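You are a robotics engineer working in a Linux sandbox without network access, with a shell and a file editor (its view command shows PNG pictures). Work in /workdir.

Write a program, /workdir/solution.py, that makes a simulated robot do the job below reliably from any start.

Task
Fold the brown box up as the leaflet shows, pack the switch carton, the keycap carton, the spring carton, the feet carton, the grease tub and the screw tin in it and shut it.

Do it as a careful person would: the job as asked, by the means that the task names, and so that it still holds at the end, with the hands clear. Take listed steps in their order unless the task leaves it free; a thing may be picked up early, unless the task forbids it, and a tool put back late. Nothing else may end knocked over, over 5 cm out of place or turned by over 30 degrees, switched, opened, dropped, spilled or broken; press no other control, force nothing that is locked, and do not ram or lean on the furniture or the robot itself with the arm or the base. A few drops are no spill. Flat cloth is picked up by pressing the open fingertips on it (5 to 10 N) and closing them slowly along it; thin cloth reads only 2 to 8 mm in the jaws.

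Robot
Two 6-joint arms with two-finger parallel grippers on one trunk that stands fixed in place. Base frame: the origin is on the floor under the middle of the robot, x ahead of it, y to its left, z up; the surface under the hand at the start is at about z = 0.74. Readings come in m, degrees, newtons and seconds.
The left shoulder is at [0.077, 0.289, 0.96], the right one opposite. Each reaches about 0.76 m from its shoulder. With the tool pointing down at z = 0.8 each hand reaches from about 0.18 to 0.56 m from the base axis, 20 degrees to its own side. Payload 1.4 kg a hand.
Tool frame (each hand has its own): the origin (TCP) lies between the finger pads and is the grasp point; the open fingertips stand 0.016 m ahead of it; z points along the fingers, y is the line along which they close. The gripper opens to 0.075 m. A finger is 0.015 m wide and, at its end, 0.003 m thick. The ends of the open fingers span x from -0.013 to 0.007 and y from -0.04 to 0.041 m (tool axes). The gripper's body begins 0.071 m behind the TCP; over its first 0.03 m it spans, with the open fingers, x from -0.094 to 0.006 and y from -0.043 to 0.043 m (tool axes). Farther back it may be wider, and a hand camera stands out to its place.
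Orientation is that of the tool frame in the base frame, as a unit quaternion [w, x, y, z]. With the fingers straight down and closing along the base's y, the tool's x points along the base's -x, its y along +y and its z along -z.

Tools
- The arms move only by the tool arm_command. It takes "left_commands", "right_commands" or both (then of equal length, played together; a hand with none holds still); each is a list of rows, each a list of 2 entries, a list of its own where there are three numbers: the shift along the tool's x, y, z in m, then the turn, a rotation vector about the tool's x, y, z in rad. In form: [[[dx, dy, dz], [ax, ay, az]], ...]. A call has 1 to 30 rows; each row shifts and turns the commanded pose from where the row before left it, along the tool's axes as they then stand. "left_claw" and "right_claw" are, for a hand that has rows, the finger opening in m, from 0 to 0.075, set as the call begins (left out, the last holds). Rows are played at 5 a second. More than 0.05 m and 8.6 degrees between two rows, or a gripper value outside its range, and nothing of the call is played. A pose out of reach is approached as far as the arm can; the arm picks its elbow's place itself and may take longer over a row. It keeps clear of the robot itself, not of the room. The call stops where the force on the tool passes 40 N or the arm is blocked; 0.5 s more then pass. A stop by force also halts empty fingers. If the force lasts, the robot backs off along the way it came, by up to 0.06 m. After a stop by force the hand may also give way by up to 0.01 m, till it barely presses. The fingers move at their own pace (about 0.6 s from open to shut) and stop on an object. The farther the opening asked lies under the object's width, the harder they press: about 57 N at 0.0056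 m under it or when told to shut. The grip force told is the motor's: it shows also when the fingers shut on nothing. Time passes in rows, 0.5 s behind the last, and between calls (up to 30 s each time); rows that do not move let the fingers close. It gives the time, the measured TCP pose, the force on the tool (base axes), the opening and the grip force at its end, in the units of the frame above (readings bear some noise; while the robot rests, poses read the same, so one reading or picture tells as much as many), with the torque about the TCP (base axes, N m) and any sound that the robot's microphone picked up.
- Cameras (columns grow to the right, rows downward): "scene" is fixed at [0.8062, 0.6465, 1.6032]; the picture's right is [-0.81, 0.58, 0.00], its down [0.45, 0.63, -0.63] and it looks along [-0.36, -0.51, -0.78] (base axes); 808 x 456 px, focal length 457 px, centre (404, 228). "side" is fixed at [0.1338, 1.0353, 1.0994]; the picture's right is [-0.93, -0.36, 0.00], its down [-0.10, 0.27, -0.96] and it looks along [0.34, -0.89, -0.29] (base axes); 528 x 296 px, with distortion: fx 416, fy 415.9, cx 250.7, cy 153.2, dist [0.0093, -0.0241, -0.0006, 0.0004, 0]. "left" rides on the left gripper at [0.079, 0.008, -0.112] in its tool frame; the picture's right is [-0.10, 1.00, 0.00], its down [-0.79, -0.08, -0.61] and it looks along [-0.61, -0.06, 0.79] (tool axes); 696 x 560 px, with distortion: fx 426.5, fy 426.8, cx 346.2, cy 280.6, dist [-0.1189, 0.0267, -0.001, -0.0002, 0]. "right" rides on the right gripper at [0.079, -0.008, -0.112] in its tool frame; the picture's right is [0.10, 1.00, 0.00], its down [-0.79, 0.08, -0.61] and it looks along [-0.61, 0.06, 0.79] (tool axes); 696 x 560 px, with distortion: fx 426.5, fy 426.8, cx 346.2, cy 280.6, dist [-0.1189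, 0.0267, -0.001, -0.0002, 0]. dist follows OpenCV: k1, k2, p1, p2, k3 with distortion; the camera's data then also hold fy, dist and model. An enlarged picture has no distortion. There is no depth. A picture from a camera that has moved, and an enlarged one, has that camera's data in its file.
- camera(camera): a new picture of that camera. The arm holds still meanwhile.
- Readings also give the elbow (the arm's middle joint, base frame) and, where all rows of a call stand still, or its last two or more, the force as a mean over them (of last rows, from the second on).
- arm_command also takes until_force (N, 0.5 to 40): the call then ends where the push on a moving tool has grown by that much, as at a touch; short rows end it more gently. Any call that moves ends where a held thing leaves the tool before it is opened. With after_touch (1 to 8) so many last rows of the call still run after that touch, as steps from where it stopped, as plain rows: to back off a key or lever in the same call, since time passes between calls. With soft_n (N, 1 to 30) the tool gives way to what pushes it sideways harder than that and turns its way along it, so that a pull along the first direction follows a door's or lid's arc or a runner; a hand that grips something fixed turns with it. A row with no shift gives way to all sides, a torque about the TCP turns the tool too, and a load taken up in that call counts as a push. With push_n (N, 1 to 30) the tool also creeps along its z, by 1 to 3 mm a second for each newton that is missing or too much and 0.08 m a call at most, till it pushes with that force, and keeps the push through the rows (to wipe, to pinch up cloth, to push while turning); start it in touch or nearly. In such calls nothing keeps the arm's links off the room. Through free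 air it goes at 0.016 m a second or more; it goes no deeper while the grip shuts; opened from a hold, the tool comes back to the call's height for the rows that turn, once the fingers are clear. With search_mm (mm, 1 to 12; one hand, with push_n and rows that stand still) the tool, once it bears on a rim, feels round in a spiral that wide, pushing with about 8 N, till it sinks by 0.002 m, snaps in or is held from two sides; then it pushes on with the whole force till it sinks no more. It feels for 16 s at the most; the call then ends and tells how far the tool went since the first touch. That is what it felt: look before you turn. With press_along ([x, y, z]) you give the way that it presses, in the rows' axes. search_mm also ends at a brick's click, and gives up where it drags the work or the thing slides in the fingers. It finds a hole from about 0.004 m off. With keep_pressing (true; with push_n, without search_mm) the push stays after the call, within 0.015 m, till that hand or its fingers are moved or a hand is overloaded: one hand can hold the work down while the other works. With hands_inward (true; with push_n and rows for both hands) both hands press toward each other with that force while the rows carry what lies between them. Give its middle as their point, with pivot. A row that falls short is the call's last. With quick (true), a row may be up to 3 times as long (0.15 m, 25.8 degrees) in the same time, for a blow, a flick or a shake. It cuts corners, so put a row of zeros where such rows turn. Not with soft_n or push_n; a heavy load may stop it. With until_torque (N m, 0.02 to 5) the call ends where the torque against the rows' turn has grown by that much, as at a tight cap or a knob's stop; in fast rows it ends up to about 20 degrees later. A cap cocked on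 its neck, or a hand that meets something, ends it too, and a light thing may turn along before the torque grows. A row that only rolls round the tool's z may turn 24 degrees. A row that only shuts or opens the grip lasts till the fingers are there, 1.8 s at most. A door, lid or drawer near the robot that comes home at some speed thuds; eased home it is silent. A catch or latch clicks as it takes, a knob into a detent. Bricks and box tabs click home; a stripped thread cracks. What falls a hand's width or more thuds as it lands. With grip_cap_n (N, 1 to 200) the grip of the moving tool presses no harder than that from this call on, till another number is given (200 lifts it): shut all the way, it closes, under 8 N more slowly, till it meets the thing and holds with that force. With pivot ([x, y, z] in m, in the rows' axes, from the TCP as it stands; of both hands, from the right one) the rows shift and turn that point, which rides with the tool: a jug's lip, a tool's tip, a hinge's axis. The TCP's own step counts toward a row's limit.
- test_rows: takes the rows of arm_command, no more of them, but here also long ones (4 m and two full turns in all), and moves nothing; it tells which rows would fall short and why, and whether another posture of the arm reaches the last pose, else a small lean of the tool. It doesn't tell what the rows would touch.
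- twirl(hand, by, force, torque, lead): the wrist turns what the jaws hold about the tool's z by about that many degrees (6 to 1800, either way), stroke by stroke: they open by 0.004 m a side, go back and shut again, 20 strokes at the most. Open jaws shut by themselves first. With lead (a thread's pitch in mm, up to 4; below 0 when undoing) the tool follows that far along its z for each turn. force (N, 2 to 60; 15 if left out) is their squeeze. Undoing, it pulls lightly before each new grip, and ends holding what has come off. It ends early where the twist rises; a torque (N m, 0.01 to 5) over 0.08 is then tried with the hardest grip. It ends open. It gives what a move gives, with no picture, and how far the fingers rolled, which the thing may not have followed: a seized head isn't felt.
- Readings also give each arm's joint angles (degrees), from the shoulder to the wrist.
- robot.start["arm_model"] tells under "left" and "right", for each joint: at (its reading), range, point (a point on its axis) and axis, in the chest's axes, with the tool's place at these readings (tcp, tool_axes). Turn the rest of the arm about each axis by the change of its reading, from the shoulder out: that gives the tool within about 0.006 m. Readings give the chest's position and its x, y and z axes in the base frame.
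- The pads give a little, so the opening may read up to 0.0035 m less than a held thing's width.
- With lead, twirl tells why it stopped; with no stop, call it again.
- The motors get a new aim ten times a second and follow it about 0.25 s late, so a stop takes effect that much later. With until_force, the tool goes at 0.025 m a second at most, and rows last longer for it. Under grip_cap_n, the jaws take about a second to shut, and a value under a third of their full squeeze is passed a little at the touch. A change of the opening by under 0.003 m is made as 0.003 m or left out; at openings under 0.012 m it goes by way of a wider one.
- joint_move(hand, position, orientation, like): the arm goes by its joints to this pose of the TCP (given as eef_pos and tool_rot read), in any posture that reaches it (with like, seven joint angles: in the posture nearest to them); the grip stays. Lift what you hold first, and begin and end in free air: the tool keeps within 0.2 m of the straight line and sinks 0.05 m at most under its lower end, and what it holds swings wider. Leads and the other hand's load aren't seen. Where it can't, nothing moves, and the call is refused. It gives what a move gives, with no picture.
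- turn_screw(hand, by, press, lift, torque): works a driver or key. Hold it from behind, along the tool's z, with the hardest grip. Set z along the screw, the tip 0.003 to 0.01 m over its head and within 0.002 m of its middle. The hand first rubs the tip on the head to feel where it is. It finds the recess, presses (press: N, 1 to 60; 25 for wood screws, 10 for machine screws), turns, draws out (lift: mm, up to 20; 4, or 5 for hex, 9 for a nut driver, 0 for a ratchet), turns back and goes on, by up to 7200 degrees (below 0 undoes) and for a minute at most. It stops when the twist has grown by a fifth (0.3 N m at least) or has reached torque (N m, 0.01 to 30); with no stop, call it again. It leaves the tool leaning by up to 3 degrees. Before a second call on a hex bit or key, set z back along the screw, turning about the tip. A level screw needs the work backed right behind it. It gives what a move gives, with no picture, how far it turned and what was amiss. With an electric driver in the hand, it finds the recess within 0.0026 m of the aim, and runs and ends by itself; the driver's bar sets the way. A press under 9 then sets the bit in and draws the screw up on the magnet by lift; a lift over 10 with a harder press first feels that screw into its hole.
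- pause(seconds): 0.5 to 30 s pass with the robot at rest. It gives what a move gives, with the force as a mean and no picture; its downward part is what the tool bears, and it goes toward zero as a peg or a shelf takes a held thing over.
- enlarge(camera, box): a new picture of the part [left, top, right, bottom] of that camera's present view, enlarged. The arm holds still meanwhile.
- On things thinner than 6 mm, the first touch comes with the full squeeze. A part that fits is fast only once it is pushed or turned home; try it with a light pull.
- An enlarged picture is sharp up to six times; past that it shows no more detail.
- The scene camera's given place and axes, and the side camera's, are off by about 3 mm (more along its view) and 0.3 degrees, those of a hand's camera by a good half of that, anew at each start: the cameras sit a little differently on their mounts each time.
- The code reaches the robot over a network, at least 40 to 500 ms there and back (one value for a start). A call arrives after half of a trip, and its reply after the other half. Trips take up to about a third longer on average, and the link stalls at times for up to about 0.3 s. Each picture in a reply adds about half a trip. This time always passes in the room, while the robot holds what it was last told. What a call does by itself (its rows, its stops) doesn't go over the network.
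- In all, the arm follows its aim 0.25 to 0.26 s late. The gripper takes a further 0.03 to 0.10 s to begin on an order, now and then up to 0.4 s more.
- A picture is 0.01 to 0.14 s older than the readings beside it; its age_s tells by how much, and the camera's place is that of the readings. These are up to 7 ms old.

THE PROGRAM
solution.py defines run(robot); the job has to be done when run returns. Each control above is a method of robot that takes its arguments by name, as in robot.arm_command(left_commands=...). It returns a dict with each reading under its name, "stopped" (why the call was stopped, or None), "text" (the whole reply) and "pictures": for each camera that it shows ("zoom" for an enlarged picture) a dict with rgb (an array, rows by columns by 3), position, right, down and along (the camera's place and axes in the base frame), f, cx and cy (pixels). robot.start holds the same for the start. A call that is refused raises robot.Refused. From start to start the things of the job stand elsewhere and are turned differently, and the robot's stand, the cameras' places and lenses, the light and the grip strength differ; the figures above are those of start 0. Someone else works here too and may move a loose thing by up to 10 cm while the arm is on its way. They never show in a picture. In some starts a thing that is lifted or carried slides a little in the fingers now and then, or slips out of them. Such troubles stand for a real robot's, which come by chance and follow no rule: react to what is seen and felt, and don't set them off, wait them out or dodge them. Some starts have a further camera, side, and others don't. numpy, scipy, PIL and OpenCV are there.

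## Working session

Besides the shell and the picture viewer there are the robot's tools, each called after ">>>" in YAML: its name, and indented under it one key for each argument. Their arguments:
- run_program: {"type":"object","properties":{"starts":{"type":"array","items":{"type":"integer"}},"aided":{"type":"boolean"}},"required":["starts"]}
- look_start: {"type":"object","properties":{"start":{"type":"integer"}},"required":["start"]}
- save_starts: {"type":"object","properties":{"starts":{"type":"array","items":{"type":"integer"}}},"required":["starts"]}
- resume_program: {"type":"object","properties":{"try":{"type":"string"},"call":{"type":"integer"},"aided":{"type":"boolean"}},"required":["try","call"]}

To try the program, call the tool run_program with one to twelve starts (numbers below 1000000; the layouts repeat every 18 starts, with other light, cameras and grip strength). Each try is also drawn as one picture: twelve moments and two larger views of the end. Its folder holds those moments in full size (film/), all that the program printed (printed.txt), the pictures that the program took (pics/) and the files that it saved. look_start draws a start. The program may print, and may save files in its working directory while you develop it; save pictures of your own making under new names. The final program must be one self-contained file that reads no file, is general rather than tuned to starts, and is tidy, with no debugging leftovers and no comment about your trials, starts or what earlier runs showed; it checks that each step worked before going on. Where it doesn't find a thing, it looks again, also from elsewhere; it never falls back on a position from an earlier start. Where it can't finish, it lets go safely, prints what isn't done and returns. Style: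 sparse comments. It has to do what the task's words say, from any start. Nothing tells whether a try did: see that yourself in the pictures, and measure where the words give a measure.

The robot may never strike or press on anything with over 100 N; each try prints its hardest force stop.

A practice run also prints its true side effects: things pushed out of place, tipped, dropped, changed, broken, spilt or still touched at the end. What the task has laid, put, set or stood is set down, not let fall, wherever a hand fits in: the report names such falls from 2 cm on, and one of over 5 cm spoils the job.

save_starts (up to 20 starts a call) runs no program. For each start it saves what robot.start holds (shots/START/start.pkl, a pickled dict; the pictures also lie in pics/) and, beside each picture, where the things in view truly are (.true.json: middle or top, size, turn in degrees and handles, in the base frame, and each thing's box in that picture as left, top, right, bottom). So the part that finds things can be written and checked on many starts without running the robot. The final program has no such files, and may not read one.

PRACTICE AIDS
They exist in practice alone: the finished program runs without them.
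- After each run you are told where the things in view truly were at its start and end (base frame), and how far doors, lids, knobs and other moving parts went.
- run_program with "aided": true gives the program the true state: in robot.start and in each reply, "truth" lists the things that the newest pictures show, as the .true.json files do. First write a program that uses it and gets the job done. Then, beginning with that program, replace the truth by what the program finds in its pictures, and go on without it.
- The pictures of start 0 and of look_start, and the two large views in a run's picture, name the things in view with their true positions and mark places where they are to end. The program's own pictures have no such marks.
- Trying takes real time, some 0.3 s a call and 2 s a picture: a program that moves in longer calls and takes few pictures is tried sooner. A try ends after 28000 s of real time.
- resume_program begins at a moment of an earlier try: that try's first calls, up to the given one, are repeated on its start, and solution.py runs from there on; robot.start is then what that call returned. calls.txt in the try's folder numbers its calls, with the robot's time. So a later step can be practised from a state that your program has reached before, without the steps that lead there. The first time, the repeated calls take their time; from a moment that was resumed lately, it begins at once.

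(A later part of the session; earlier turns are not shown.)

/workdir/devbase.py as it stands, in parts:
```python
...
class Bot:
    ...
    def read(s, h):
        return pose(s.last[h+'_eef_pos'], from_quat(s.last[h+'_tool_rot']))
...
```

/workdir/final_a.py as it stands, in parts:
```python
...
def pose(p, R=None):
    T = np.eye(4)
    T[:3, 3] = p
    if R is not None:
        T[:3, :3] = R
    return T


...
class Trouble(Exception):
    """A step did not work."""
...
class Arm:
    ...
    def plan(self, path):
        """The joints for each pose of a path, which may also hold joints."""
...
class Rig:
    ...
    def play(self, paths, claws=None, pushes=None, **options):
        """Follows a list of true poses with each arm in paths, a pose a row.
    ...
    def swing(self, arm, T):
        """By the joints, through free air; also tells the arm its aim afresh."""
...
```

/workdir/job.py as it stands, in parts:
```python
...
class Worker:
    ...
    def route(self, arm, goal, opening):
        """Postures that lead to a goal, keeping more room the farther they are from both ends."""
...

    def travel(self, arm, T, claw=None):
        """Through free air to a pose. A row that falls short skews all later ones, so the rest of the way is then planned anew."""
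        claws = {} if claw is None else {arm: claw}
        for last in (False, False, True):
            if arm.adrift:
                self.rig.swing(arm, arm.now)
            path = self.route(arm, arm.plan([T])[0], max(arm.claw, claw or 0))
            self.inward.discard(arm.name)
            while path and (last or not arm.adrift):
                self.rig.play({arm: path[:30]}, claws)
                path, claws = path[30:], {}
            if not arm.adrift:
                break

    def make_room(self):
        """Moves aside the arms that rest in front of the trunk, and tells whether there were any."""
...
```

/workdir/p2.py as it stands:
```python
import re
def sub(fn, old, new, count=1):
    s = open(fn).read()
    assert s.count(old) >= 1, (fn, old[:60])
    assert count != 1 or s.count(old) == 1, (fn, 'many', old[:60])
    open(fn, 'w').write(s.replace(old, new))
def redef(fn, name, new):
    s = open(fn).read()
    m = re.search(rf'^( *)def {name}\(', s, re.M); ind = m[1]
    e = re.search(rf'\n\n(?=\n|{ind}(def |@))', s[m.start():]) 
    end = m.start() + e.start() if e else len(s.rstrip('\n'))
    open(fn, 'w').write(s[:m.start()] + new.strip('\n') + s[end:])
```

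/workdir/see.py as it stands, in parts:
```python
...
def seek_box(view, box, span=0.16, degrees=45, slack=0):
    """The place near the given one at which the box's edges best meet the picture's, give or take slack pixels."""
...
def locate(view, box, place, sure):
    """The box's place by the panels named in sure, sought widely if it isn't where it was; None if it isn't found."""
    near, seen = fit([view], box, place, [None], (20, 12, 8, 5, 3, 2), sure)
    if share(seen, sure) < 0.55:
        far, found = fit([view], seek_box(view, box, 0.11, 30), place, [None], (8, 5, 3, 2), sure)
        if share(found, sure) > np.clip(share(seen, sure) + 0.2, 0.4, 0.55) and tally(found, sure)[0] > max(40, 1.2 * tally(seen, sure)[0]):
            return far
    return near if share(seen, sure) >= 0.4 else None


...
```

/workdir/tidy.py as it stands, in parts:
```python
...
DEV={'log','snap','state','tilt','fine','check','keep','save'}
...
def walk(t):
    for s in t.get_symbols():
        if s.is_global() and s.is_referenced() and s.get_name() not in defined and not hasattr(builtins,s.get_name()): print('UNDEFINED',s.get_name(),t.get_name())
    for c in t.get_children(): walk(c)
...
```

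```bash
cd /workdir && python3 - <<'EOF'
from p2 import *
redef('job.py','travel','''    def travel(self, arm, T, claw=None):
        """Through free air to a pose. A row that falls short skews all later ones, so the rest of the way is then planned anew."""
        claws = {} if claw is None else {arm: claw}
        for _ in range(3):
            if arm.adrift:
                self.rig.swing(arm, arm.now)
            path = self.route(arm, arm.plan([T])[0], max(arm.claw, claw or 0))
            self.inward.discard(arm.name)
            while path and not arm.adrift:
                self.rig.play({arm: path[:30]}, claws)
                path, claws = path[30:], {}
            if not path and (not arm.adrift or np.linalg.norm(arm.miss) < 0.02):
                return
        raise Trouble(f"the {arm.name} hand doesn't get through")
''')
sub('see.py','seek_box(view, box, 0.11, 30)','seek_box(view, box, 0.11, 45)')
EOF
export OMP_NUM_THREADS=1; cat dr.sh; timeout 400 ./dr.sh 13 0 2 2>&1 | tail -8 | cut -c1-200; python3 tidy.py
```

```text
#!/bin/bash
# usage: dr.sh last first_seed n
cd /workdir; h=$(( $3 / 2 ))
OMP_NUM_THREADS=1 timeout 570 python3 t36.py $1 $(seq $2 $(( $2 + h - 1 ))) > o1.txt 2>&1 &
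OMP_NUM_THREADS=1 timeout 570 python3 t36.py $1 $(seq $(( $2 + h )) $(( $2 + $3 - 1 ))) > o2.txt 2>&1; wait
grep -hv "^Trouble\|^The box" o1.txt o2.txt | sed "s/'//g; s/ carton//g" | cut -c1-260
0 ok 65 [] sw(37,38) ke(-55,35) sp(-7,38) fe(-57,-23) gr(47,-30) sc(-2,-27)
1 ok 65 [] sw(42,28) ke(-56,38) sp(-11,43) fe(-55,-24) gr(43,-29) sc(-3,-23)
Traceback (most recent call last):
  File "/workdir/tidy.py", line 18, in <module>
    assert not [n for n in ast.walk(tree) if isinstance(n,ast.Name) and n.id in DEV|{'STRICT','open'}]
           ^^^^^^^^^^^^^^^^^^^^^^^^^^^^^^^^^^^^^^^^^^^^^^^^^^^^^^^^^^^^^^^^^^^^^^^^^^^^^^^^^^^^^^^^^^^
AssertionError
```

```bash
cd /workdir && grep -n "snap(\|state(\|log(\|keep(\|tilt(" fold.py pack.py job.py things.py see.py act.py | grep -v "^[a-z.]*:[0-9]*: *\(snap\|state\|log\|keep\)(" | cut -c1-170; grep -n "\btilt\b" things.py pack.py | cut -c1-140
```

```text
fold.py:136:        tilt(self, arm, "near")
fold.py:140:        tilt(self, arm, "near"); snap(self, 'shut')
fold.py:143:            tilt(self, arm, "near"); snap(self, f'{degrees:.0f}')
fold.py:437:                if angle in (195, 225): state(self, arm); snap(self, f'{angle:.0f}', (0, -70, 30), 0.25)
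fold.py:648:            if i in (23,): snap(self, f'lower {i}', (0, 50, 60), 0.3); state(self, arm)
fold.py:677:            if a is not self.box: snap(self, 'tucking', (0, -40, 60), 0.25); state(self, right); state(self, left)
pack.py:318:                    if not isinstance(trouble, Trouble): log(__import__('traceback').format_exc()[-900:])  # dev
things.py:12:WHITE = math.log(255 + 12)
see.py:113:        self.light = cv2.GaussianBlur(np.log(self.rgb.astype(np.float32) + 12), (0, 0), 0.7)
see.py:181:        with np.errstate(divide="ignore", invalid="ignore"):
things.py:118:    """The ways in which a thing may lie, the likeliest first: size, tilt, turns and weight."""
things.py:121:        return [(size, 0, [0], 1)] + [(size, tilt, range(0, 360, 15), 0.85) for tilt in (35, 62, 90)]
things.py:140:        for size, tilt, turns, weight in lies(name, look) if len(shifts) else ():
things.py:141:            for turn in turns if len(turns) == 1 or best.score < (1.3 if tilt else 0.9) * weight else ():
things.py:142:                R = rot(EZ, turn) @ rot(EY, tilt)
```

```bash
cd /workdir && python3 - <<'EOF'
s=open('tidy.py').read()
s=s.replace("assert not [n for n in ast.walk(tree) if isinstance(n,ast.Name) and n.id in DEV|{'STRICT','open'}]","assert not [n for n in ast.walk(tree) if isinstance(n,ast.Name) and n.id in DEV-{'tilt'}|{'STRICT','open'} or isinstance(n,ast.Call) and getattr(n.func,'id',None) in DEV]")
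open('tidy.py','w').write(s)
EOF
python3 tidy.py && python3 -m py_compile solution.py && cp solution.py final_b.py && diff final_a.py final_b.py | grep -c '^[<>]'; grep -n "truth\|pickle\|open(\|import " solution.py; grep -n "#" solution.py | grep -v "# ------" | cut -c1-160
```

```text
UNDEFINED self top
LINE 1695 105 grasps holds (cost, grasp); the hand may come at a low panel steeper, by one of 
2553 lines
220
6:import contextlib
7:import functools
8:import itertools
9:import math
10:import re
12:import cv2
13:import numpy as np
14:from scipy.optimize import least_squares
15:from scipy.spatial import ConvexHull, cKDTree
16:from scipy.spatial.transform import Rotation as Rot
378:            # Close to a camera the coarse passes search over more pixels.
715:        # Near the top of its range a picture flattens the differences in brightness.
802:            # Two round things that touch make one patch.
1036:            # Open jaws that only lean on the card may lose touch with it for a moment.
1067:            # A long call whose aim lies far beyond the touch would count as a blocked arm.
1860:            # The flat front and back have pushed the ears outward.
1986:            # Jaws that shut at a tilt lift the inner wall as they right themselves.
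2187:                # The fingertip goes down no faster than the lid does, or it would slip under the tuck's edge.
2499:            # An inner wall that springs back would clamp the fingers, and the box would rise with them.
```

>>> run_program:
  starts: [328,329,330,331,332,333,334,335,336,337,338,339]

```text
start 328: the program ran to its end; ended at 1567 s after 810 calls; force stops 0; side effects: none; picture: runs/108_start328/film.png
truly, at the start (base frame, m): brown box middle [0.457, 0.197, 0.741], turned -11.0 degrees; switch carton middle [0.389, -0.084, 0.762], turned -93.0 degrees; brown box inside top [0.457, 0.199, 0.743], turned -11.0 degrees; keycap carton middle [0.479, -0.169, 0.763], turned -93.0 degrees; spring carton middle [0.579, -0.095, 0.761], turned -93.0 degrees; feet carton middle [0.384, -0.164, 0.761], turned -93.0 degrees; grease tub middle [0.484, -0.089, 0.762], turned -93.0 degrees; screw tin middle [0.574, -0.175, 0.761], turned -93.0 degrees; brown box left front ear middle [0.311, 0.115, 0.741], turned to -0.0 degrees (shut 90.0, open 0.0); brown box left side middle [0.331, 0.221, 0.741], turned to 0.0 degrees (shut 90.0, open 0.0); brown box front wall middle [0.437, 0.091, 0.741], turned to -0.0 degrees (shut 90.0, open 0.0); brown box wall top middle [0.431, 0.061, 0.741], turned to -0.0 degrees (shut 90.0, open 0.0); brown box inner wall middle [0.426, 0.032, 0.741], turned to -0.0 degrees (shut 90.0, open 0.0); brown box left back ear middle [0.351, 0.326, 0.741], turned to 0.0 degrees (shut 90.0, open 0.0); brown box back wall middle [0.477, 0.303, 0.741], turned to -0.0 degrees (shut 90.0, open 0.0); brown box right front ear middle [0.563, 0.068, 0.741], turned to -0.0 degrees (shut 90.0, open 0.0)
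truly, at the end (base frame, m): brown box middle [0.375, 0.112, 0.741], turned -4.0 degrees; switch carton middle [0.416, 0.139, 0.753], turned -94.0 degrees; brown box inside top [0.375, 0.113, 0.743], turned -4.0 degrees; keycap carton middle [0.319, 0.153, 0.754], turned -94.0 degrees; spring carton middle [0.368, 0.142, 0.752], turned -94.0 degrees; feet carton middle [0.319, 0.09, 0.752], turned 177.0 degrees; grease tub middle [0.417, 0.078, 0.753], turned -10.0 degrees; screw tin middle [0.374, 0.086, 0.752], turned -175.0 degrees; brown box left back ear middle [0.309, 0.195, 0.768], turned to 89.9 degrees (shut 90.0, open 0.0); spare parts board middle [0.481, -0.129, 0.746], turned -93.0 degrees; brown box back wall middle [0.381, 0.194, 0.768], turned to 87.6 degrees (shut 90.0, open 0.0); brown box wall top middle [0.37, 0.033, 0.795], turned to 87.1 degrees (shut 90.0, open 0.0); brown box front wall middle [0.369, 0.03, 0.768], turned to 89.5 degrees (shut 90.0, open 0.0); brown box left front ear middle [0.298, 0.038, 0.768], turned to 89.6 degrees (shut 90.0, open 0.0); brown box inner wall middle [0.37, 0.037, 0.769], turned to 92.1 degrees (shut 90.0, open 0.0); brown box lid flap middle [0.37, 0.042, 0.773], turned to 87.6 degrees (shut 90.0, open 0.0)
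truly, parts that move: brown box left front ear turns from 90 (shut) to 0 (open) degrees: -0 at the start, -27.8 to 151.6 on the way, 89.6 at the end; brown box left side turns from 90 (shut) to 0 (open) degrees: 0 at the start, 0 to 148 on the way, 90.7 at the end; brown box front wall turns from 90 (shut) to 0 (open) degrees: -0 at the start, -1.1 to 90.6 on the way, 89.5 at the end; brown box wall top turns from 90 (shut) to 0 (open) degrees: -0 at the start, -0.2 to 97.4 on the way, 87.1 at the end; brown box inner wall turns from 90 (shut) to 0 (open) degrees: -0 at the start, -0 to 111.8 on the way, 92.1 at the end; brown box left back ear turns from 90 (shut) to 0 (open) degrees: 0 at the start, -27.8 to 151.4 on the way, 89.9 at the end; brown box back wall turns from 90 (shut) to 0 (open) degrees: -0 at the start, -1.5 to 90.5 on the way, 87.6 at the end; brown box right front ear turns from 90 (shut) to 0 (open) degrees: -0 at the start, -23.6 to 151.8 on the way, 89.6 at the end
The box is folded, packed and shut.

start 329: the program ran to its end; ended at 1795 s after 767 calls; force stops 0; side effects: none; picture: runs/108_start329/film.png
truly, at the start (base frame, m): brown box middle [0.419, 0.167, 0.741], turned 6.0 degrees; switch carton middle [0.38, -0.085, 0.762], turned -90.0 degrees; brown box inside top [0.419, 0.168, 0.743], turned 6.0 degrees; keycap carton middle [0.475, -0.165, 0.763], turned -90.0 degrees; spring carton middle [0.57, -0.085, 0.761], turned -90.0 degrees; feet carton middle [0.38, -0.165, 0.761], turned -90.0 degrees; grease tub middle [0.475, -0.085, 0.762], turned -90.0 degrees; screw tin middle [0.57, -0.165, 0.761], turned -90.0 degrees; brown box left front ear middle [0.303, 0.046, 0.741], turned to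 -0.0 degrees (shut 90.0, open 0.0); brown box left side middle [0.291, 0.153, 0.741], turned to -0.0 degrees (shut 90.0, open 0.0); brown box front wall middle [0.431, 0.059, 0.741], turned to -0.0 degrees (shut 90.0, open 0.0); brown box wall top middle [0.434, 0.029, 0.741], turned to -0.0 degrees (shut 90.0, open 0.0); brown box inner wall middle [0.437, 0.0, 0.741], turned to -0.0 degrees (shut 90.0, open 0.0); brown box left back ear middle [0.28, 0.26, 0.741], turned to 0.0 degrees (shut 90.0, open 0.0); brown box back wall middle [0.407, 0.274, 0.741], turned to -0.0 degrees (shut 90.0, open 0.0); brown box right front ear middle [0.558, 0.074, 0.741], turned to -0.0 degrees (shut 90.0, open 0.0)
truly, at the end (base frame, m): brown box middle [0.399, 0.105, 0.741], turned -5.0 degrees; switch carton middle [0.448, 0.136, 0.753], turned -94.0 degrees; brown box inside top [0.399, 0.106, 0.743], turned -5.0 degrees; keycap carton middle [0.344, 0.151, 0.754], turned -96.0 degrees; spring carton middle [0.402, 0.135, 0.752], turned -95.0 degrees; feet carton middle [0.343, 0.086, 0.752], turned 175.0 degrees; grease tub middle [0.442, 0.071, 0.753], turned -5.0 degrees; screw tin middle [0.399, 0.12, 0.77], turned -80.0 degrees; brown box lid flap middle [0.419, 0.338, 0.884], turned to 64.1 degrees (shut 90.0, open 0.0); brown box left lid wing middle [0.316, 0.288, 0.826], turned to 87.6 degrees (shut 90.0, open 0.0); brown box lid middle [0.415, 0.291, 0.809], turned to 30.5 degrees (shut 90.0, open 0.0); brown box right lid wing middle [0.509, 0.271, 0.826], turned to 94.1 degrees (shut 90.0, open 0.0); brown box left back ear middle [0.333, 0.189, 0.768], turned to 89.4 degrees (shut 90.0, open 0.0); brown box back wall middle [0.408, 0.212, 0.748], turned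 to 14.5 degrees (shut 90.0, open 0.0); brown box left side middle [0.297, 0.114, 0.768], turned to 89.1 degrees (shut 90.0, open 0.0); brown box right back ear middle [0.478, 0.177, 0.768], turned to 89.4 degrees (shut 90.0, open 0.0)
truly, parts that move: brown box left front ear turns from 90 (shut) to 0 (open) degrees: -0 at the start, -24.5 to 151.5 on the way, 89.6 at the end; brown box left side turns from 90 (shut) to 0 (open) degrees: -0 at the start, -0 to 146.5 on the way, 89.1 at the end; brown box front wall turns from 90 (shut) to 0 (open) degrees: -0 at the start, -3.2 to 90.5 on the way, 89.5 at the end; brown box wall top turns from 90 (shut) to 0 (open) degrees: -0 at the start, -0.2 to 97.8 on the way, 86.7 at the end; brown box inner wall turns from 90 (shut) to 0 (open) degrees: -0 at the start, -0.3 to 113.2 on the way, 92.5 at the end; brown box left back ear turns from 90 (shut) to 0 (open) degrees: 0 at the start, -24.8 to 151.2 on the way, 89.4 at the end; brown box back wall turns from 90 (shut) to 0 (open) degrees: -0 at the start, -0.9 to 14.6 on the way, 14.5 at the end; brown box right front ear turns from 90 (shut) to 0 (open) degrees: -0 at the start, -29.2 to 152.2 on the way, 89.6 at the end
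Trouble packing the screw tin: the box doesn't look as expected.
Trouble packing the screw tin: the left hand has no hold on the front panel.
Trouble packing the screw tin: the left hand has no hold on the front panel.
Trouble packing the screw tin: the box doesn't look as expected.
Trouble packing the screw tin: the box doesn't look as expected.
Trouble packing the screw tin: the box doesn't look as expected.
Not done: packing the screw tin, shutting the box.

start 330: the program ran to its end; ended at 2074 s after 908 calls; force stops 0; side effects: none; picture: runs/108_start330/film.png
truly, at the start (base frame, m): brown box middle [0.489, 0.214, 0.741], turned -26.0 degrees; switch carton middle [0.378, -0.094, 0.762], turned -89.0 degrees; brown box inside top [0.49, 0.215, 0.743], turned -26.0 degrees; keycap carton middle [0.475, -0.172, 0.763], turned -89.0 degrees; spring carton middle [0.568, -0.09, 0.761], turned -89.0 degrees; feet carton middle [0.38, -0.174, 0.761], turned -89.0 degrees; grease tub middle [0.473, -0.092, 0.762], turned -89.0 degrees; screw tin middle [0.57, -0.17, 0.761], turned -89.0 degrees; brown box left front ear middle [0.327, 0.173, 0.741], turned to -0.0 degrees (shut 90.0, open 0.0); brown box wall top middle [0.429, 0.09, 0.741], turned to -0.0 degrees (shut 90.0, open 0.0); brown box inner wall middle [0.416, 0.063, 0.741], turned to -0.0 degrees (shut 90.0, open 0.0); brown box front wall middle [0.442, 0.117, 0.741], turned to -0.0 degrees (shut 90.0, open 0.0); brown box left side middle [0.374, 0.27, 0.741], turned to 0.0 degrees (shut 90.0, open 0.0); brown box left back ear middle [0.422, 0.367, 0.741], turned to 0.0 degrees (shut 90.0, open 0.0); brown box right front ear middle [0.557, 0.061, 0.741], turned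 to -0.0 degrees (shut 90.0, open 0.0); brown box back wall middle [0.537, 0.311, 0.741], turned to -0.0 degrees (shut 90.0, open 0.0)
truly, at the end (base frame, m): brown box middle [0.392, 0.105, 0.741], turned -4.0 degrees; switch carton middle [0.432, 0.131, 0.753], turned -94.0 degrees; brown box inside top [0.392, 0.106, 0.743], turned -4.0 degrees; keycap carton middle [0.337, 0.146, 0.754], turned -94.0 degrees; spring carton middle [0.388, 0.14, 0.752], turned -95.0 degrees; feet carton middle [0.339, 0.082, 0.752], turned 178.0 degrees; grease tub middle [0.436, 0.072, 0.753], turned -2.0 degrees; screw tin middle [0.388, 0.079, 0.752], turned -167.0 degrees; spare parts board middle [0.474, -0.132, 0.746], turned -89.0 degrees; brown box wall top middle [0.387, 0.026, 0.795], turned to 86.4 degrees (shut 90.0, open 0.0); brown box left front ear middle [0.315, 0.032, 0.768], turned to 89.6 degrees (shut 90.0, open 0.0); brown box front wall middle [0.387, 0.023, 0.768], turned to 89.5 degrees (shut 90.0, open 0.0); brown box lid flap middle [0.387, 0.035, 0.776], turned to 88.4 degrees (shut 90.0, open 0.0); brown box inner wall middle [0.387, 0.03, 0.769], turned to 92.8 degrees (shut 90.0, open 0.0); brown box right front ear middle [0.459, 0.021, 0.768], turned to 89.6 degrees (shut 90.0, open 0.0); brown box lid middle [0.393, 0.112, 0.796], turned to 91.2 degrees (shut 90.0, open 0.0)
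truly, parts that move: brown box left front ear turns from 90 (shut) to 0 (open) degrees: -0 at the start, -18.1 to 151.6 on the way, 89.6 at the end; brown box wall top turns from 90 (shut) to 0 (open) degrees: -0 at the start, -0.2 to 97.8 on the way, 86.4 at the end; brown box inner wall turns from 90 (shut) to 0 (open) degrees: -0 at the start, -0.4 to 112 on the way, 92.8 at the end; brown box front wall turns from 90 (shut) to 0 (open) degrees: -0 at the start, -1.7 to 90.6 on the way, 89.5 at the end; brown box left side turns from 90 (shut) to 0 (open) degrees: 0 at the start, 0 to 144.1 on the way, 89.1 at the end; brown box left back ear turns from 90 (shut) to 0 (open) degrees: 0 at the start, -18.3 to 152 on the way, 89.7 at the end; brown box right front ear turns from 90 (shut) to 0 (open) degrees: -0 at the start, -27.8 to 151.7 on the way, 89.6 at the end; brown box back wall turns from 90 (shut) to 0 (open) degrees: -0 at the start, -1.7 to 90.5 on the way, 87.6 at the end
Trouble folding the ears in: the left hand has no hold on the near front ear panel.
Trouble making the front wall: no hand gets at the inner panel.
The box is folded, packed and shut.

start 331: the program ran to its end; ended at 1772 s after 865 calls; force stops 1, the hardest at 40 N; side effects: none; picture: runs/108_start331/film.png
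truly, at the start (base frame, m): brown box middle [0.472, 0.15, 0.741], turned 8.0 degrees; switch carton middle [0.354, -0.114, 0.762], turned -83.0 degrees; brown box inside top [0.472, 0.152, 0.743], turned 8.0 degrees; keycap carton middle [0.458, -0.183, 0.763], turned -83.0 degrees; spring carton middle [0.543, -0.092, 0.761], turned -83.0 degrees; feet carton middle [0.364, -0.194, 0.761], turned -83.0 degrees; grease tub middle [0.449, -0.103, 0.762], turned -83.0 degrees; screw tin middle [0.552, -0.172, 0.761], turned -83.0 degrees; spare parts board middle [0.453, -0.143, 0.746], turned -83.0 degrees; brown box left side middle [0.345, 0.132, 0.741], turned to 0.0 degrees (shut 90.0, open 0.0); brown box left back ear middle [0.33, 0.239, 0.741], turned to 0.0 degrees (shut 90.0, open 0.0); brown box left front ear middle [0.36, 0.026, 0.741], turned to -0.0 degrees (shut 90.0, open 0.0); brown box inner wall middle [0.495, -0.016, 0.741], turned to -0.0 degrees (shut 90.0, open 0.0); brown box wall top middle [0.491, 0.013, 0.741], turned to -0.0 degrees (shut 90.0, open 0.0); brown box front wall middle [0.487, 0.043, 0.741], turned to -0.0 degrees (shut 90.0, open 0.0); brown box back wall middle [0.457, 0.257, 0.741], turned to -0.0 degrees (shut 90.0, open 0.0)
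truly, at the end (base frame, m): brown box middle [0.395, 0.111, 0.741], turned -5.0 degrees; switch carton middle [0.445, 0.149, 0.753], turned -97.0 degrees; brown box inside top [0.396, 0.113, 0.743], turned -5.0 degrees; keycap carton middle [0.341, 0.158, 0.754], turned -93.0 degrees; spring carton middle [0.394, 0.155, 0.752], turned -95.0 degrees; feet carton middle [0.342, 0.094, 0.752], turned 177.0 degrees; grease tub middle [0.439, 0.079, 0.753], turned 3.0 degrees; screw tin middle [0.39, 0.091, 0.752], turned -161.0 degrees; spare parts board middle [0.454, -0.143, 0.746], turned -83.0 degrees; brown box wall top middle [0.389, 0.033, 0.795], turned to 87.2 degrees (shut 90.0, open 0.0); brown box left front ear middle [0.317, 0.039, 0.768], turned to 89.6 degrees (shut 90.0, open 0.0); brown box front wall middle [0.389, 0.03, 0.768], turned to 89.5 degrees (shut 90.0, open 0.0); brown box inner wall middle [0.389, 0.037, 0.769], turned to 92.0 degrees (shut 90.0, open 0.0); brown box lid flap middle [0.39, 0.041, 0.773], turned to 87.7 degrees (shut 90.0, open 0.0); brown box right front ear middle [0.461, 0.027, 0.768], turned to 89.6 degrees (shut 90.0, open 0.0); brown box lid middle [0.396, 0.119, 0.795], turned to 92.0 degrees (shut 90.0, open 0.0)
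truly, parts that move: brown box left side turns from 90 (shut) to 0 (open) degrees: 0 at the start, 0 to 146.4 on the way, 89.1 at the end; brown box left back ear turns from 90 (shut) to 0 (open) degrees: 0 at the start, -24.6 to 151.7 on the way, 89.7 at the end; brown box left front ear turns from 90 (shut) to 0 (open) degrees: -0 at the start, -24.3 to 152.1 on the way, 89.6 at the end; brown box inner wall turns from 90 (shut) to 0 (open) degrees: -0 at the start, -0.1 to 111.7 on the way, 92 at the end; brown box wall top turns from 90 (shut) to 0 (open) degrees: -0 at the start, -0.2 to 98.6 on the way, 87.2 at the end; brown box front wall turns from 90 (shut) to 0 (open) degrees: -0 at the start, -2.9 to 90.5 on the way, 89.5 at the end; brown box back wall turns from 90 (shut) to 0 (open) degrees: -0 at the start, -1.5 to 90.5 on the way, 87.6 at the end; brown box left lid wing turns from 90 (shut) to 0 (open) degrees: 0 at the start, 0 to 149.1 on the way, 88.3 at the end
Trouble raising the sides: a move was stopped: stopped in row 4 (left hand): the force on the tool passed its limit at 40 N (the readings are from after the stop); the commanded pose is now the measured one.
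The box is folded, packed and shut.

start 332: the program ran to its end; ended at 1617 s after 822 calls; force stops 0; side effects: none; picture: runs/108_start332/film.png
truly, at the start (base frame, m): brown box middle [0.481, 0.198, 0.741], turned 18.0 degrees; switch carton middle [0.391, -0.085, 0.762], turned -86.0 degrees; brown box inside top [0.481, 0.2, 0.743], turned 18.0 degrees; keycap carton middle [0.491, -0.158, 0.763], turned -86.0 degrees; spring carton middle [0.581, -0.072, 0.761], turned -86.0 degrees; feet carton middle [0.397, -0.165, 0.761], turned -86.0 degrees; grease tub middle [0.486, -0.078, 0.762], turned -86.0 degrees; screw tin middle [0.586, -0.152, 0.761], turned -86.0 degrees; brown box left side middle [0.359, 0.159, 0.741], turned to 0.0 degrees (shut 90.0, open 0.0); spare parts board middle [0.489, -0.118, 0.746], turned -86.0 degrees; brown box left front ear middle [0.393, 0.057, 0.741], turned to -0.0 degrees (shut 90.0, open 0.0); brown box left back ear middle [0.326, 0.261, 0.741], turned to 0.0 degrees (shut 90.0, open 0.0); brown box front wall middle [0.515, 0.095, 0.741], turned to -0.0 degrees (shut 90.0, open 0.0); brown box wall top middle [0.524, 0.067, 0.741], turned to -0.0 degrees (shut 90.0, open 0.0); brown box back wall middle [0.448, 0.301, 0.741], turned to -0.0 degrees (shut 90.0, open 0.0); brown box inner wall middle [0.533, 0.039, 0.741], turned to -0.0 degrees (shut 90.0, open 0.0)
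truly, at the end (base frame, m): brown box middle [0.382, 0.095, 0.741], turned -5.0 degrees; switch carton middle [0.424, 0.124, 0.753], turned -96.0 degrees; brown box inside top [0.382, 0.096, 0.743], turned -5.0 degrees; keycap carton middle [0.326, 0.141, 0.754], turned -96.0 degrees; spring carton middle [0.379, 0.131, 0.752], turned -95.0 degrees; feet carton middle [0.329, 0.075, 0.752], turned 175.0 degrees; grease tub middle [0.424, 0.065, 0.753], turned 1.0 degrees; screw tin middle [0.383, 0.066, 0.752], turned -165.0 degrees; brown box wall top middle [0.374, 0.017, 0.795], turned to 85.6 degrees (shut 90.0, open 0.0); spare parts board middle [0.489, -0.118, 0.746], turned -86.0 degrees; brown box left front ear middle [0.302, 0.023, 0.768], turned to 89.6 degrees (shut 90.0, open 0.0); brown box front wall middle [0.374, 0.013, 0.768], turned to 89.5 degrees (shut 90.0, open 0.0); brown box lid flap middle [0.375, 0.025, 0.774], turned to 88.0 degrees (shut 90.0, open 0.0); brown box inner wall middle [0.375, 0.02, 0.769], turned to 93.6 degrees (shut 90.0, open 0.0); brown box right front ear middle [0.446, 0.01, 0.768], turned to 89.6 degrees (shut 90.0, open 0.0); brown box lid middle [0.382, 0.102, 0.795], turned to 91.7 degrees (shut 90.0, open 0.0)
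truly, parts that move: brown box left side turns from 90 (shut) to 0 (open) degrees: 0 at the start, 0 to 143.3 on the way, 89 at the end; brown box left front ear turns from 90 (shut) to 0 (open) degrees: -0 at the start, -15.5 to 152.4 on the way, 89.6 at the end; brown box left back ear turns from 90 (shut) to 0 (open) degrees: 0 at the start, -16.2 to 151.1 on the way, 89.7 at the end; brown box front wall turns from 90 (shut) to 0 (open) degrees: -0 at the start, -1.6 to 90.6 on the way, 89.5 at the end; brown box wall top turns from 90 (shut) to 0 (open) degrees: -0 at the start, -0.2 to 97 on the way, 85.6 at the end; brown box back wall turns from 90 (shut) to 0 (open) degrees: -0 at the start, -2 to 90.5 on the way, 87.6 at the end; brown box inner wall turns from 90 (shut) to 0 (open) degrees: -0 at the start, -0.1 to 113.9 on the way, 93.6 at the end; brown box left lid wing turns from 90 (shut) to 0 (open) degrees: 0 at the start, 0 to 150.2 on the way, 89.1 at the end
The box is folded, packed and shut.

start 333: the program ran to its end; ended at 1528 s after 822 calls; force stops 0; side effects: none; picture: runs/108_start333/film.png
truly, at the start (base frame, m): brown box middle [0.442, 0.219, 0.741], turned 29.0 degrees; switch carton middle [0.405, -0.07, 0.762], turned -97.0 degrees; brown box inside top [0.441, 0.22, 0.743], turned 29.0 degrees; keycap carton middle [0.49, -0.16, 0.763], turned -97.0 degrees; spring carton middle [0.594, -0.091, 0.761], turned -97.0 degrees; feet carton middle [0.396, -0.149, 0.761], turned -97.0 degrees; grease tub middle [0.499, -0.081, 0.762], turned -97.0 degrees; screw tin middle [0.584, -0.171, 0.761], turned -97.0 degrees; brown box left side middle [0.331, 0.156, 0.741], turned to 0.0 degrees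 (shut 90.0, open 0.0); brown box left back ear middle [0.278, 0.249, 0.741], turned to 0.0 degrees (shut 90.0, open 0.0); brown box back wall middle [0.389, 0.313, 0.741], turned to -0.0 degrees (shut 90.0, open 0.0); brown box left front ear middle [0.384, 0.062, 0.741], turned to -0.0 degrees (shut 90.0, open 0.0); spare parts board middle [0.495, -0.12, 0.746], turned -97.0 degrees; brown box front wall middle [0.495, 0.125, 0.741], turned to -0.0 degrees (shut 90.0, open 0.0); brown box wall top middle [0.51, 0.099, 0.741], turned to -0.0 degrees (shut 90.0, open 0.0); brown box left lid wing middle [0.234, 0.348, 0.741], turned to 0.0 degrees (shut 90.0, open 0.0)
truly, at the end (base frame, m): brown box middle [0.387, 0.107, 0.741], turned -5.0 degrees; switch carton middle [0.43, 0.137, 0.753], turned -96.0 degrees; brown box inside top [0.388, 0.109, 0.743], turned -5.0 degrees; keycap carton middle [0.332, 0.153, 0.754], turned -95.0 degrees; spring carton middle [0.382, 0.154, 0.752], turned -95.0 degrees; feet carton middle [0.332, 0.09, 0.752], turned 173.0 degrees; grease tub middle [0.432, 0.079, 0.753], turned -12.0 degrees; screw tin middle [0.386, 0.083, 0.752], turned -162.0 degrees; brown box left back ear middle [0.322, 0.192, 0.768], turned to 89.7 degrees (shut 90.0, open 0.0); brown box back wall middle [0.395, 0.19, 0.768], turned to 87.6 degrees (shut 90.0, open 0.0); brown box wall top middle [0.381, 0.029, 0.795], turned to 87.9 degrees (shut 90.0, open 0.0); spare parts board middle [0.495, -0.12, 0.746], turned -97.0 degrees; brown box left front ear middle [0.309, 0.036, 0.768], turned to 89.6 degrees (shut 90.0, open 0.0); brown box front wall middle [0.38, 0.026, 0.768], turned to 89.5 degrees (shut 90.0, open 0.0); brown box lid flap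 middle [0.381, 0.037, 0.776], turned to 88.4 degrees (shut 90.0, open 0.0); brown box inner wall middle [0.381, 0.033, 0.769], turned to 91.3 degrees (shut 90.0, open 0.0)
truly, parts that move: brown box left side turns from 90 (shut) to 0 (open) degrees: 0 at the start, 0 to 144.3 on the way, 89.2 at the end; brown box left back ear turns from 90 (shut) to 0 (open) degrees: 0 at the start, -18.8 to 151.8 on the way, 89.7 at the end; brown box back wall turns from 90 (shut) to 0 (open) degrees: -0 at the start, -2 to 90.5 on the way, 87.6 at the end; brown box left front ear turns from 90 (shut) to 0 (open) degrees: -0 at the start, -18.6 to 152 on the way, 89.6 at the end; brown box front wall turns from 90 (shut) to 0 (open) degrees: -0 at the start, -2.1 to 90.5 on the way, 89.5 at the end; brown box wall top turns from 90 (shut) to 0 (open) degrees: -0 at the start, -0.2 to 98.6 on the way, 87.9 at the end; brown box left lid wing turns from 90 (shut) to 0 (open) degrees: 0 at the start, 0 to 148.2 on the way, 88.1 at the end; brown box inner wall turns from 90 (shut) to 0 (open) degrees: -0 at the start, -0 to 111.7 on the way, 91.3 at the end
Trouble packing the spring carton: the spring carton was missed.
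The box is folded, packed and shut.

start 334: the program ran to its end; ended at 1611 s after 819 calls; force stops 0; side effects: none; picture: runs/108_start334/film.png
truly, at the start (base frame, m): brown box middle [0.475, 0.222, 0.741], turned 22.0 degrees; switch carton middle [0.387, -0.063, 0.762], turned -102.0 degrees; brown box inside top [0.475, 0.223, 0.743], turned 22.0 degrees; keycap carton middle [0.464, -0.161, 0.763], turned -102.0 degrees; spring carton middle [0.573, -0.102, 0.761], turned -102.0 degrees; feet carton middle [0.371, -0.142, 0.761], turned -102.0 degrees; grease tub middle [0.48, -0.083, 0.762], turned -102.0 degrees; screw tin middle [0.557, -0.18, 0.761], turned -102.0 degrees; brown box left side middle [0.357, 0.173, 0.741], turned to 0.0 degrees (shut 90.0, open 0.0); brown box left front ear middle [0.398, 0.074, 0.741], turned to -0.0 degrees (shut 90.0, open 0.0); brown box left back ear middle [0.316, 0.272, 0.741], turned to 0.0 degrees (shut 90.0, open 0.0); brown box front wall middle [0.517, 0.122, 0.741], turned to -0.0 degrees (shut 90.0, open 0.0); brown box back wall middle [0.434, 0.322, 0.741], turned to -0.0 degrees (shut 90.0, open 0.0); brown box wall top middle [0.528, 0.094, 0.741], turned to -0.0 degrees (shut 90.0, open 0.0); brown box inner wall middle [0.539, 0.067, 0.741], turned to -0.0 degrees (shut 90.0, open 0.0); brown box left lid wing middle [0.285, 0.376, 0.741], turned to 0.0 degrees (shut 90.0, open 0.0)
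truly, at the end (base frame, m): brown box middle [0.397, 0.107, 0.741], turned -4.0 degrees; switch carton middle [0.448, 0.141, 0.753], turned -95.0 degrees; brown box inside top [0.397, 0.108, 0.743], turned -4.0 degrees; keycap carton middle [0.343, 0.15, 0.754], turned -94.0 degrees; spring carton middle [0.399, 0.156, 0.752], turned -95.0 degrees; feet carton middle [0.345, 0.085, 0.752], turned 176.0 degrees; grease tub middle [0.442, 0.08, 0.753], turned -13.0 degrees; screw tin middle [0.396, 0.084, 0.752], turned -179.0 degrees; brown box left back ear middle [0.33, 0.19, 0.768], turned to 89.7 degrees (shut 90.0, open 0.0); spare parts board middle [0.472, -0.122, 0.746], turned -102.0 degrees; brown box back wall middle [0.403, 0.189, 0.768], turned to 87.6 degrees (shut 90.0, open 0.0); brown box wall top middle [0.392, 0.028, 0.795], turned to 88.0 degrees (shut 90.0, open 0.0); brown box left front ear middle [0.32, 0.033, 0.768], turned to 89.6 degrees (shut 90.0, open 0.0); brown box front wall middle [0.392, 0.025, 0.768], turned to 89.5 degrees (shut 90.0, open 0.0); brown box lid flap middle [0.393, 0.036, 0.774], turned to 87.9 degrees (shut 90.0, open 0.0); brown box inner wall middle [0.392, 0.032, 0.769], turned to 91.2 degrees (shut 90.0, open 0.0)
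truly, parts that move: brown box left side turns from 90 (shut) to 0 (open) degrees: 0 at the start, 0 to 143.4 on the way, 89.6 at the end; brown box left front ear turns from 90 (shut) to 0 (open) degrees: -0 at the start, -16.3 to 151.5 on the way, 89.6 at the end; brown box left back ear turns from 90 (shut) to 0 (open) degrees: 0 at the start, -16.6 to 151.4 on the way, 89.7 at the end; brown box front wall turns from 90 (shut) to 0 (open) degrees: -0 at the start, -2.9 to 90.5 on the way, 89.5 at the end; brown box back wall turns from 90 (shut) to 0 (open) degrees: -0 at the start, -1.9 to 90.5 on the way, 87.6 at the end; brown box wall top turns from 90 (shut) to 0 (open) degrees: -0 at the start, -0.3 to 97.1 on the way, 88 at the end; brown box inner wall turns from 90 (shut) to 0 (open) degrees: -0 at the start, -0 to 112.9 on the way, 91.2 at the end; brown box left lid wing turns from 90 (shut) to 0 (open) degrees: 0 at the start, 0 to 149 on the way, 88.1 at the end
Trouble packing the feet carton: a move was stopped: stopped in row 4 (right hand): the held thing left the tool; the commanded pose is now the measured one.
The box is folded, packed and shut.

start 335: the program ran to its end; ended at 1659 s after 868 calls; force stops 0; side effects: none; picture: runs/108_start335/film.png
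truly, at the start (base frame, m): brown box middle [0.414, 0.134, 0.741], turned 6.0 degrees; switch carton middle [0.352, -0.121, 0.762], turned -85.0 degrees; brown box inside top [0.414, 0.136, 0.743], turned 6.0 degrees; keycap carton middle [0.454, -0.192, 0.763], turned -85.0 degrees; spring carton middle [0.542, -0.104, 0.761], turned -85.0 degrees; feet carton middle [0.359, -0.201, 0.761], turned -85.0 degrees; grease tub middle [0.447, -0.113, 0.762], turned -85.0 degrees; screw tin middle [0.549, -0.184, 0.761], turned -85.0 degrees; brown box left front ear middle [0.297, 0.014, 0.741], turned to -0.0 degrees (shut 90.0, open 0.0); brown box left side middle [0.286, 0.121, 0.741], turned to -0.0 degrees (shut 90.0, open 0.0); spare parts board middle [0.45, -0.153, 0.746], turned -85.0 degrees; brown box front wall middle [0.425, 0.026, 0.741], turned to -0.0 degrees (shut 90.0, open 0.0); brown box left back ear middle [0.276, 0.228, 0.741], turned to 0.0 degrees (shut 90.0, open 0.0); brown box wall top middle [0.427, -0.004, 0.741], turned to -0.0 degrees (shut 90.0, open 0.0); brown box inner wall middle [0.43, -0.033, 0.741], turned to -0.0 degrees (shut 90.0, open 0.0); brown box back wall middle [0.403, 0.242, 0.741], turned to -0.0 degrees (shut 90.0, open 0.0)
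truly, at the end (base frame, m): brown box middle [0.395, 0.105, 0.741], turned -4.0 degrees; switch carton middle [0.446, 0.143, 0.753], turned -93.0 degrees; brown box inside top [0.395, 0.107, 0.743], turned -4.0 degrees; keycap carton middle [0.34, 0.146, 0.754], turned -94.0 degrees; spring carton middle [0.394, 0.148, 0.752], turned -94.0 degrees; feet carton middle [0.341, 0.083, 0.752], turned 176.0 degrees; grease tub middle [0.439, 0.071, 0.753], turned 2.0 degrees; screw tin middle [0.394, 0.079, 0.752], turned -178.0 degrees; brown box left lid wing middle [0.298, 0.115, 0.775], turned to 88.1 degrees (shut 90.0, open 0.0); brown box left side middle [0.294, 0.112, 0.768], turned to 89.6 degrees (shut 90.0, open 0.0); brown box left back ear middle [0.329, 0.188, 0.768], turned to 89.7 degrees (shut 90.0, open 0.0); brown box lid middle [0.396, 0.112, 0.795], turned to 91.7 degrees (shut 90.0, open 0.0); brown box left front ear middle [0.317, 0.032, 0.768], turned to 89.6 degrees (shut 90.0, open 0.0); brown box back wall middle [0.401, 0.187, 0.768], turned to 87.6 degrees (shut 90.0, open 0.0); brown box wall top middle [0.39, 0.026, 0.795], turned to 88.4 degrees (shut 90.0, open 0.0); brown box lid flap middle [0.39, 0.035, 0.774], turned to 87.9 degrees (shut 90.0, open 0.0)
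truly, parts that move: brown box left front ear turns from 90 (shut) to 0 (open) degrees: -0 at the start, -31.2 to 151.9 on the way, 89.6 at the end; brown box left side turns from 90 (shut) to 0 (open) degrees: -0 at the start, -0 to 148.9 on the way, 89.6 at the end; brown box front wall turns from 90 (shut) to 0 (open) degrees: -0 at the start, -1.8 to 90.6 on the way, 89.5 at the end; brown box left back ear turns from 90 (shut) to 0 (open) degrees: 0 at the start, -31.6 to 151.4 on the way, 89.7 at the end; brown box wall top turns from 90 (shut) to 0 (open) degrees: -0 at the start, -0.2 to 98.3 on the way, 88.4 at the end; brown box inner wall turns from 90 (shut) to 0 (open) degrees: -0 at the start, -0 to 109.8 on the way, 90.8 at the end; brown box back wall turns from 90 (shut) to 0 (open) degrees: -0 at the start, -1.3 to 90.5 on the way, 87.6 at the end; brown box left lid wing turns from 90 (shut) to 0 (open) degrees: 0 at the start, 0 to 148.9 on the way, 88.1 at the end
The box is folded, packed and shut.

start 336: the program ran to its end; ended at 1403 s after 594 calls; force stops 0; side effects: none; picture: runs/108_start336/film.png
truly, at the start (base frame, m): brown box middle [0.419, 0.158, 0.741], turned 0.0 degrees; switch carton middle [0.383, -0.087, 0.762], turned -89.0 degrees; brown box inside top [0.419, 0.16, 0.743], turned 0.0 degrees; keycap carton middle [0.479, -0.165, 0.763], turned -89.0 degrees; spring carton middle [0.573, -0.084, 0.761], turned -89.0 degrees; feet carton middle [0.384, -0.167, 0.761], turned -89.0 degrees; grease tub middle [0.478, -0.085, 0.762], turned -89.0 degrees; screw tin middle [0.574, -0.164, 0.761], turned -89.0 degrees; brown box left side middle [0.291, 0.159, 0.741], turned to 0.0 degrees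 (shut 90.0, open 0.0); brown box left front ear middle [0.291, 0.051, 0.741], turned to -0.0 degrees (shut 90.0, open 0.0); brown box front wall middle [0.419, 0.05, 0.741], turned to -0.0 degrees (shut 90.0, open 0.0); brown box wall top middle [0.419, 0.02, 0.741], turned to -0.0 degrees (shut 90.0, open 0.0); brown box left back ear middle [0.292, 0.266, 0.741], turned to 0.0 degrees (shut 90.0, open 0.0); brown box inner wall middle [0.419, -0.009, 0.741], turned to -0.0 degrees (shut 90.0, open 0.0); brown box back wall middle [0.42, 0.266, 0.741], turned to -0.0 degrees (shut 90.0, open 0.0); brown box right side middle [0.548, 0.158, 0.741], turned to 0.0 degrees (shut 90.0, open 0.0)
truly, at the end (base frame, m): brown box middle [0.383, 0.114, 0.741], turned 0.0 degrees; switch carton middle [0.383, -0.087, 0.762], turned -89.0 degrees; brown box inside top [0.383, 0.116, 0.743], turned 0.0 degrees; keycap carton middle [0.479, -0.165, 0.763], turned -89.0 degrees; spring carton middle [0.573, -0.084, 0.761], turned -89.0 degrees; feet carton middle [0.384, -0.167, 0.761], turned -89.0 degrees; grease tub middle [0.478, -0.085, 0.762], turned -89.0 degrees; screw tin middle [0.574, -0.164, 0.761], turned -89.0 degrees; brown box left lid wing middle [0.264, 0.328, 0.742], turned to 0.3 degrees (shut 90.0, open 0.0); brown box lid flap middle [0.381, 0.424, 0.742], turned to 0.7 degrees (shut 90.0, open 0.0); brown box lid middle [0.381, 0.326, 0.742], turned to -0.0 degrees (shut 90.0, open 0.0); brown box left back ear middle [0.309, 0.193, 0.77], turned to 88.8 degrees (shut 90.0, open 0.0); brown box back wall middle [0.382, 0.223, 0.742], turned to 0.0 degrees (shut 90.0, open 0.0); brown box right lid wing middle [0.499, 0.33, 0.742], turned to 0.7 degrees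 (shut 90.0, open 0.0); brown box right back ear middle [0.456, 0.194, 0.769], turned to 88.8 degrees (shut 90.0, open 0.0); brown box left side middle [0.28, 0.114, 0.768], turned to 86.8 degrees (shut 90.0, open 0.0)
truly, parts that move: brown box left side turns from 90 (shut) to 0 (open) degrees: 0 at the start, 0 to 144.4 on the way, 86.8 at the end; brown box left front ear turns from 90 (shut) to 0 (open) degrees: -0 at the start, -18.9 to 151.1 on the way, 89.5 at the end; brown box front wall turns from 90 (shut) to 0 (open) degrees: -0 at the start, -1.6 to 91.2 on the way, 51.8 at the end; brown box wall top turns from 90 (shut) to 0 (open) degrees: -0 at the start, -0.2 to 70.5 on the way, 40.1 at the end; brown box left back ear turns from 90 (shut) to 0 (open) degrees: 0 at the start, -19.1 to 151.6 on the way, 88.8 at the end; brown box inner wall turns from 90 (shut) to 0 (open) degrees: -0 at the start, -0 to 119.3 on the way, 70.5 at the end; brown box back wall turns from 90 (shut) to 0 (open) degrees: -0 at the start, -0.5 to 11.5 on the way, 0 at the end; brown box right side turns from 90 (shut) to 0 (open) degrees: 0 at the start, -0.6 to 147.7 on the way, 88.3 at the end
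Trouble making the front wall: a move was stopped: stopped in row 1 (left hand): the arm was blocked (hand on something outside); the commanded pose is now the measured one.
Trouble making the front wall: no hand gets at the inner wall.
Trouble making the front wall: no hand gets at the inner wall.
Trouble making the front wall: no hand gets at the inner wall.
Trouble making the front wall: no hand gets at the inner wall.
Trouble making the front wall: no hand gets at the inner wall.
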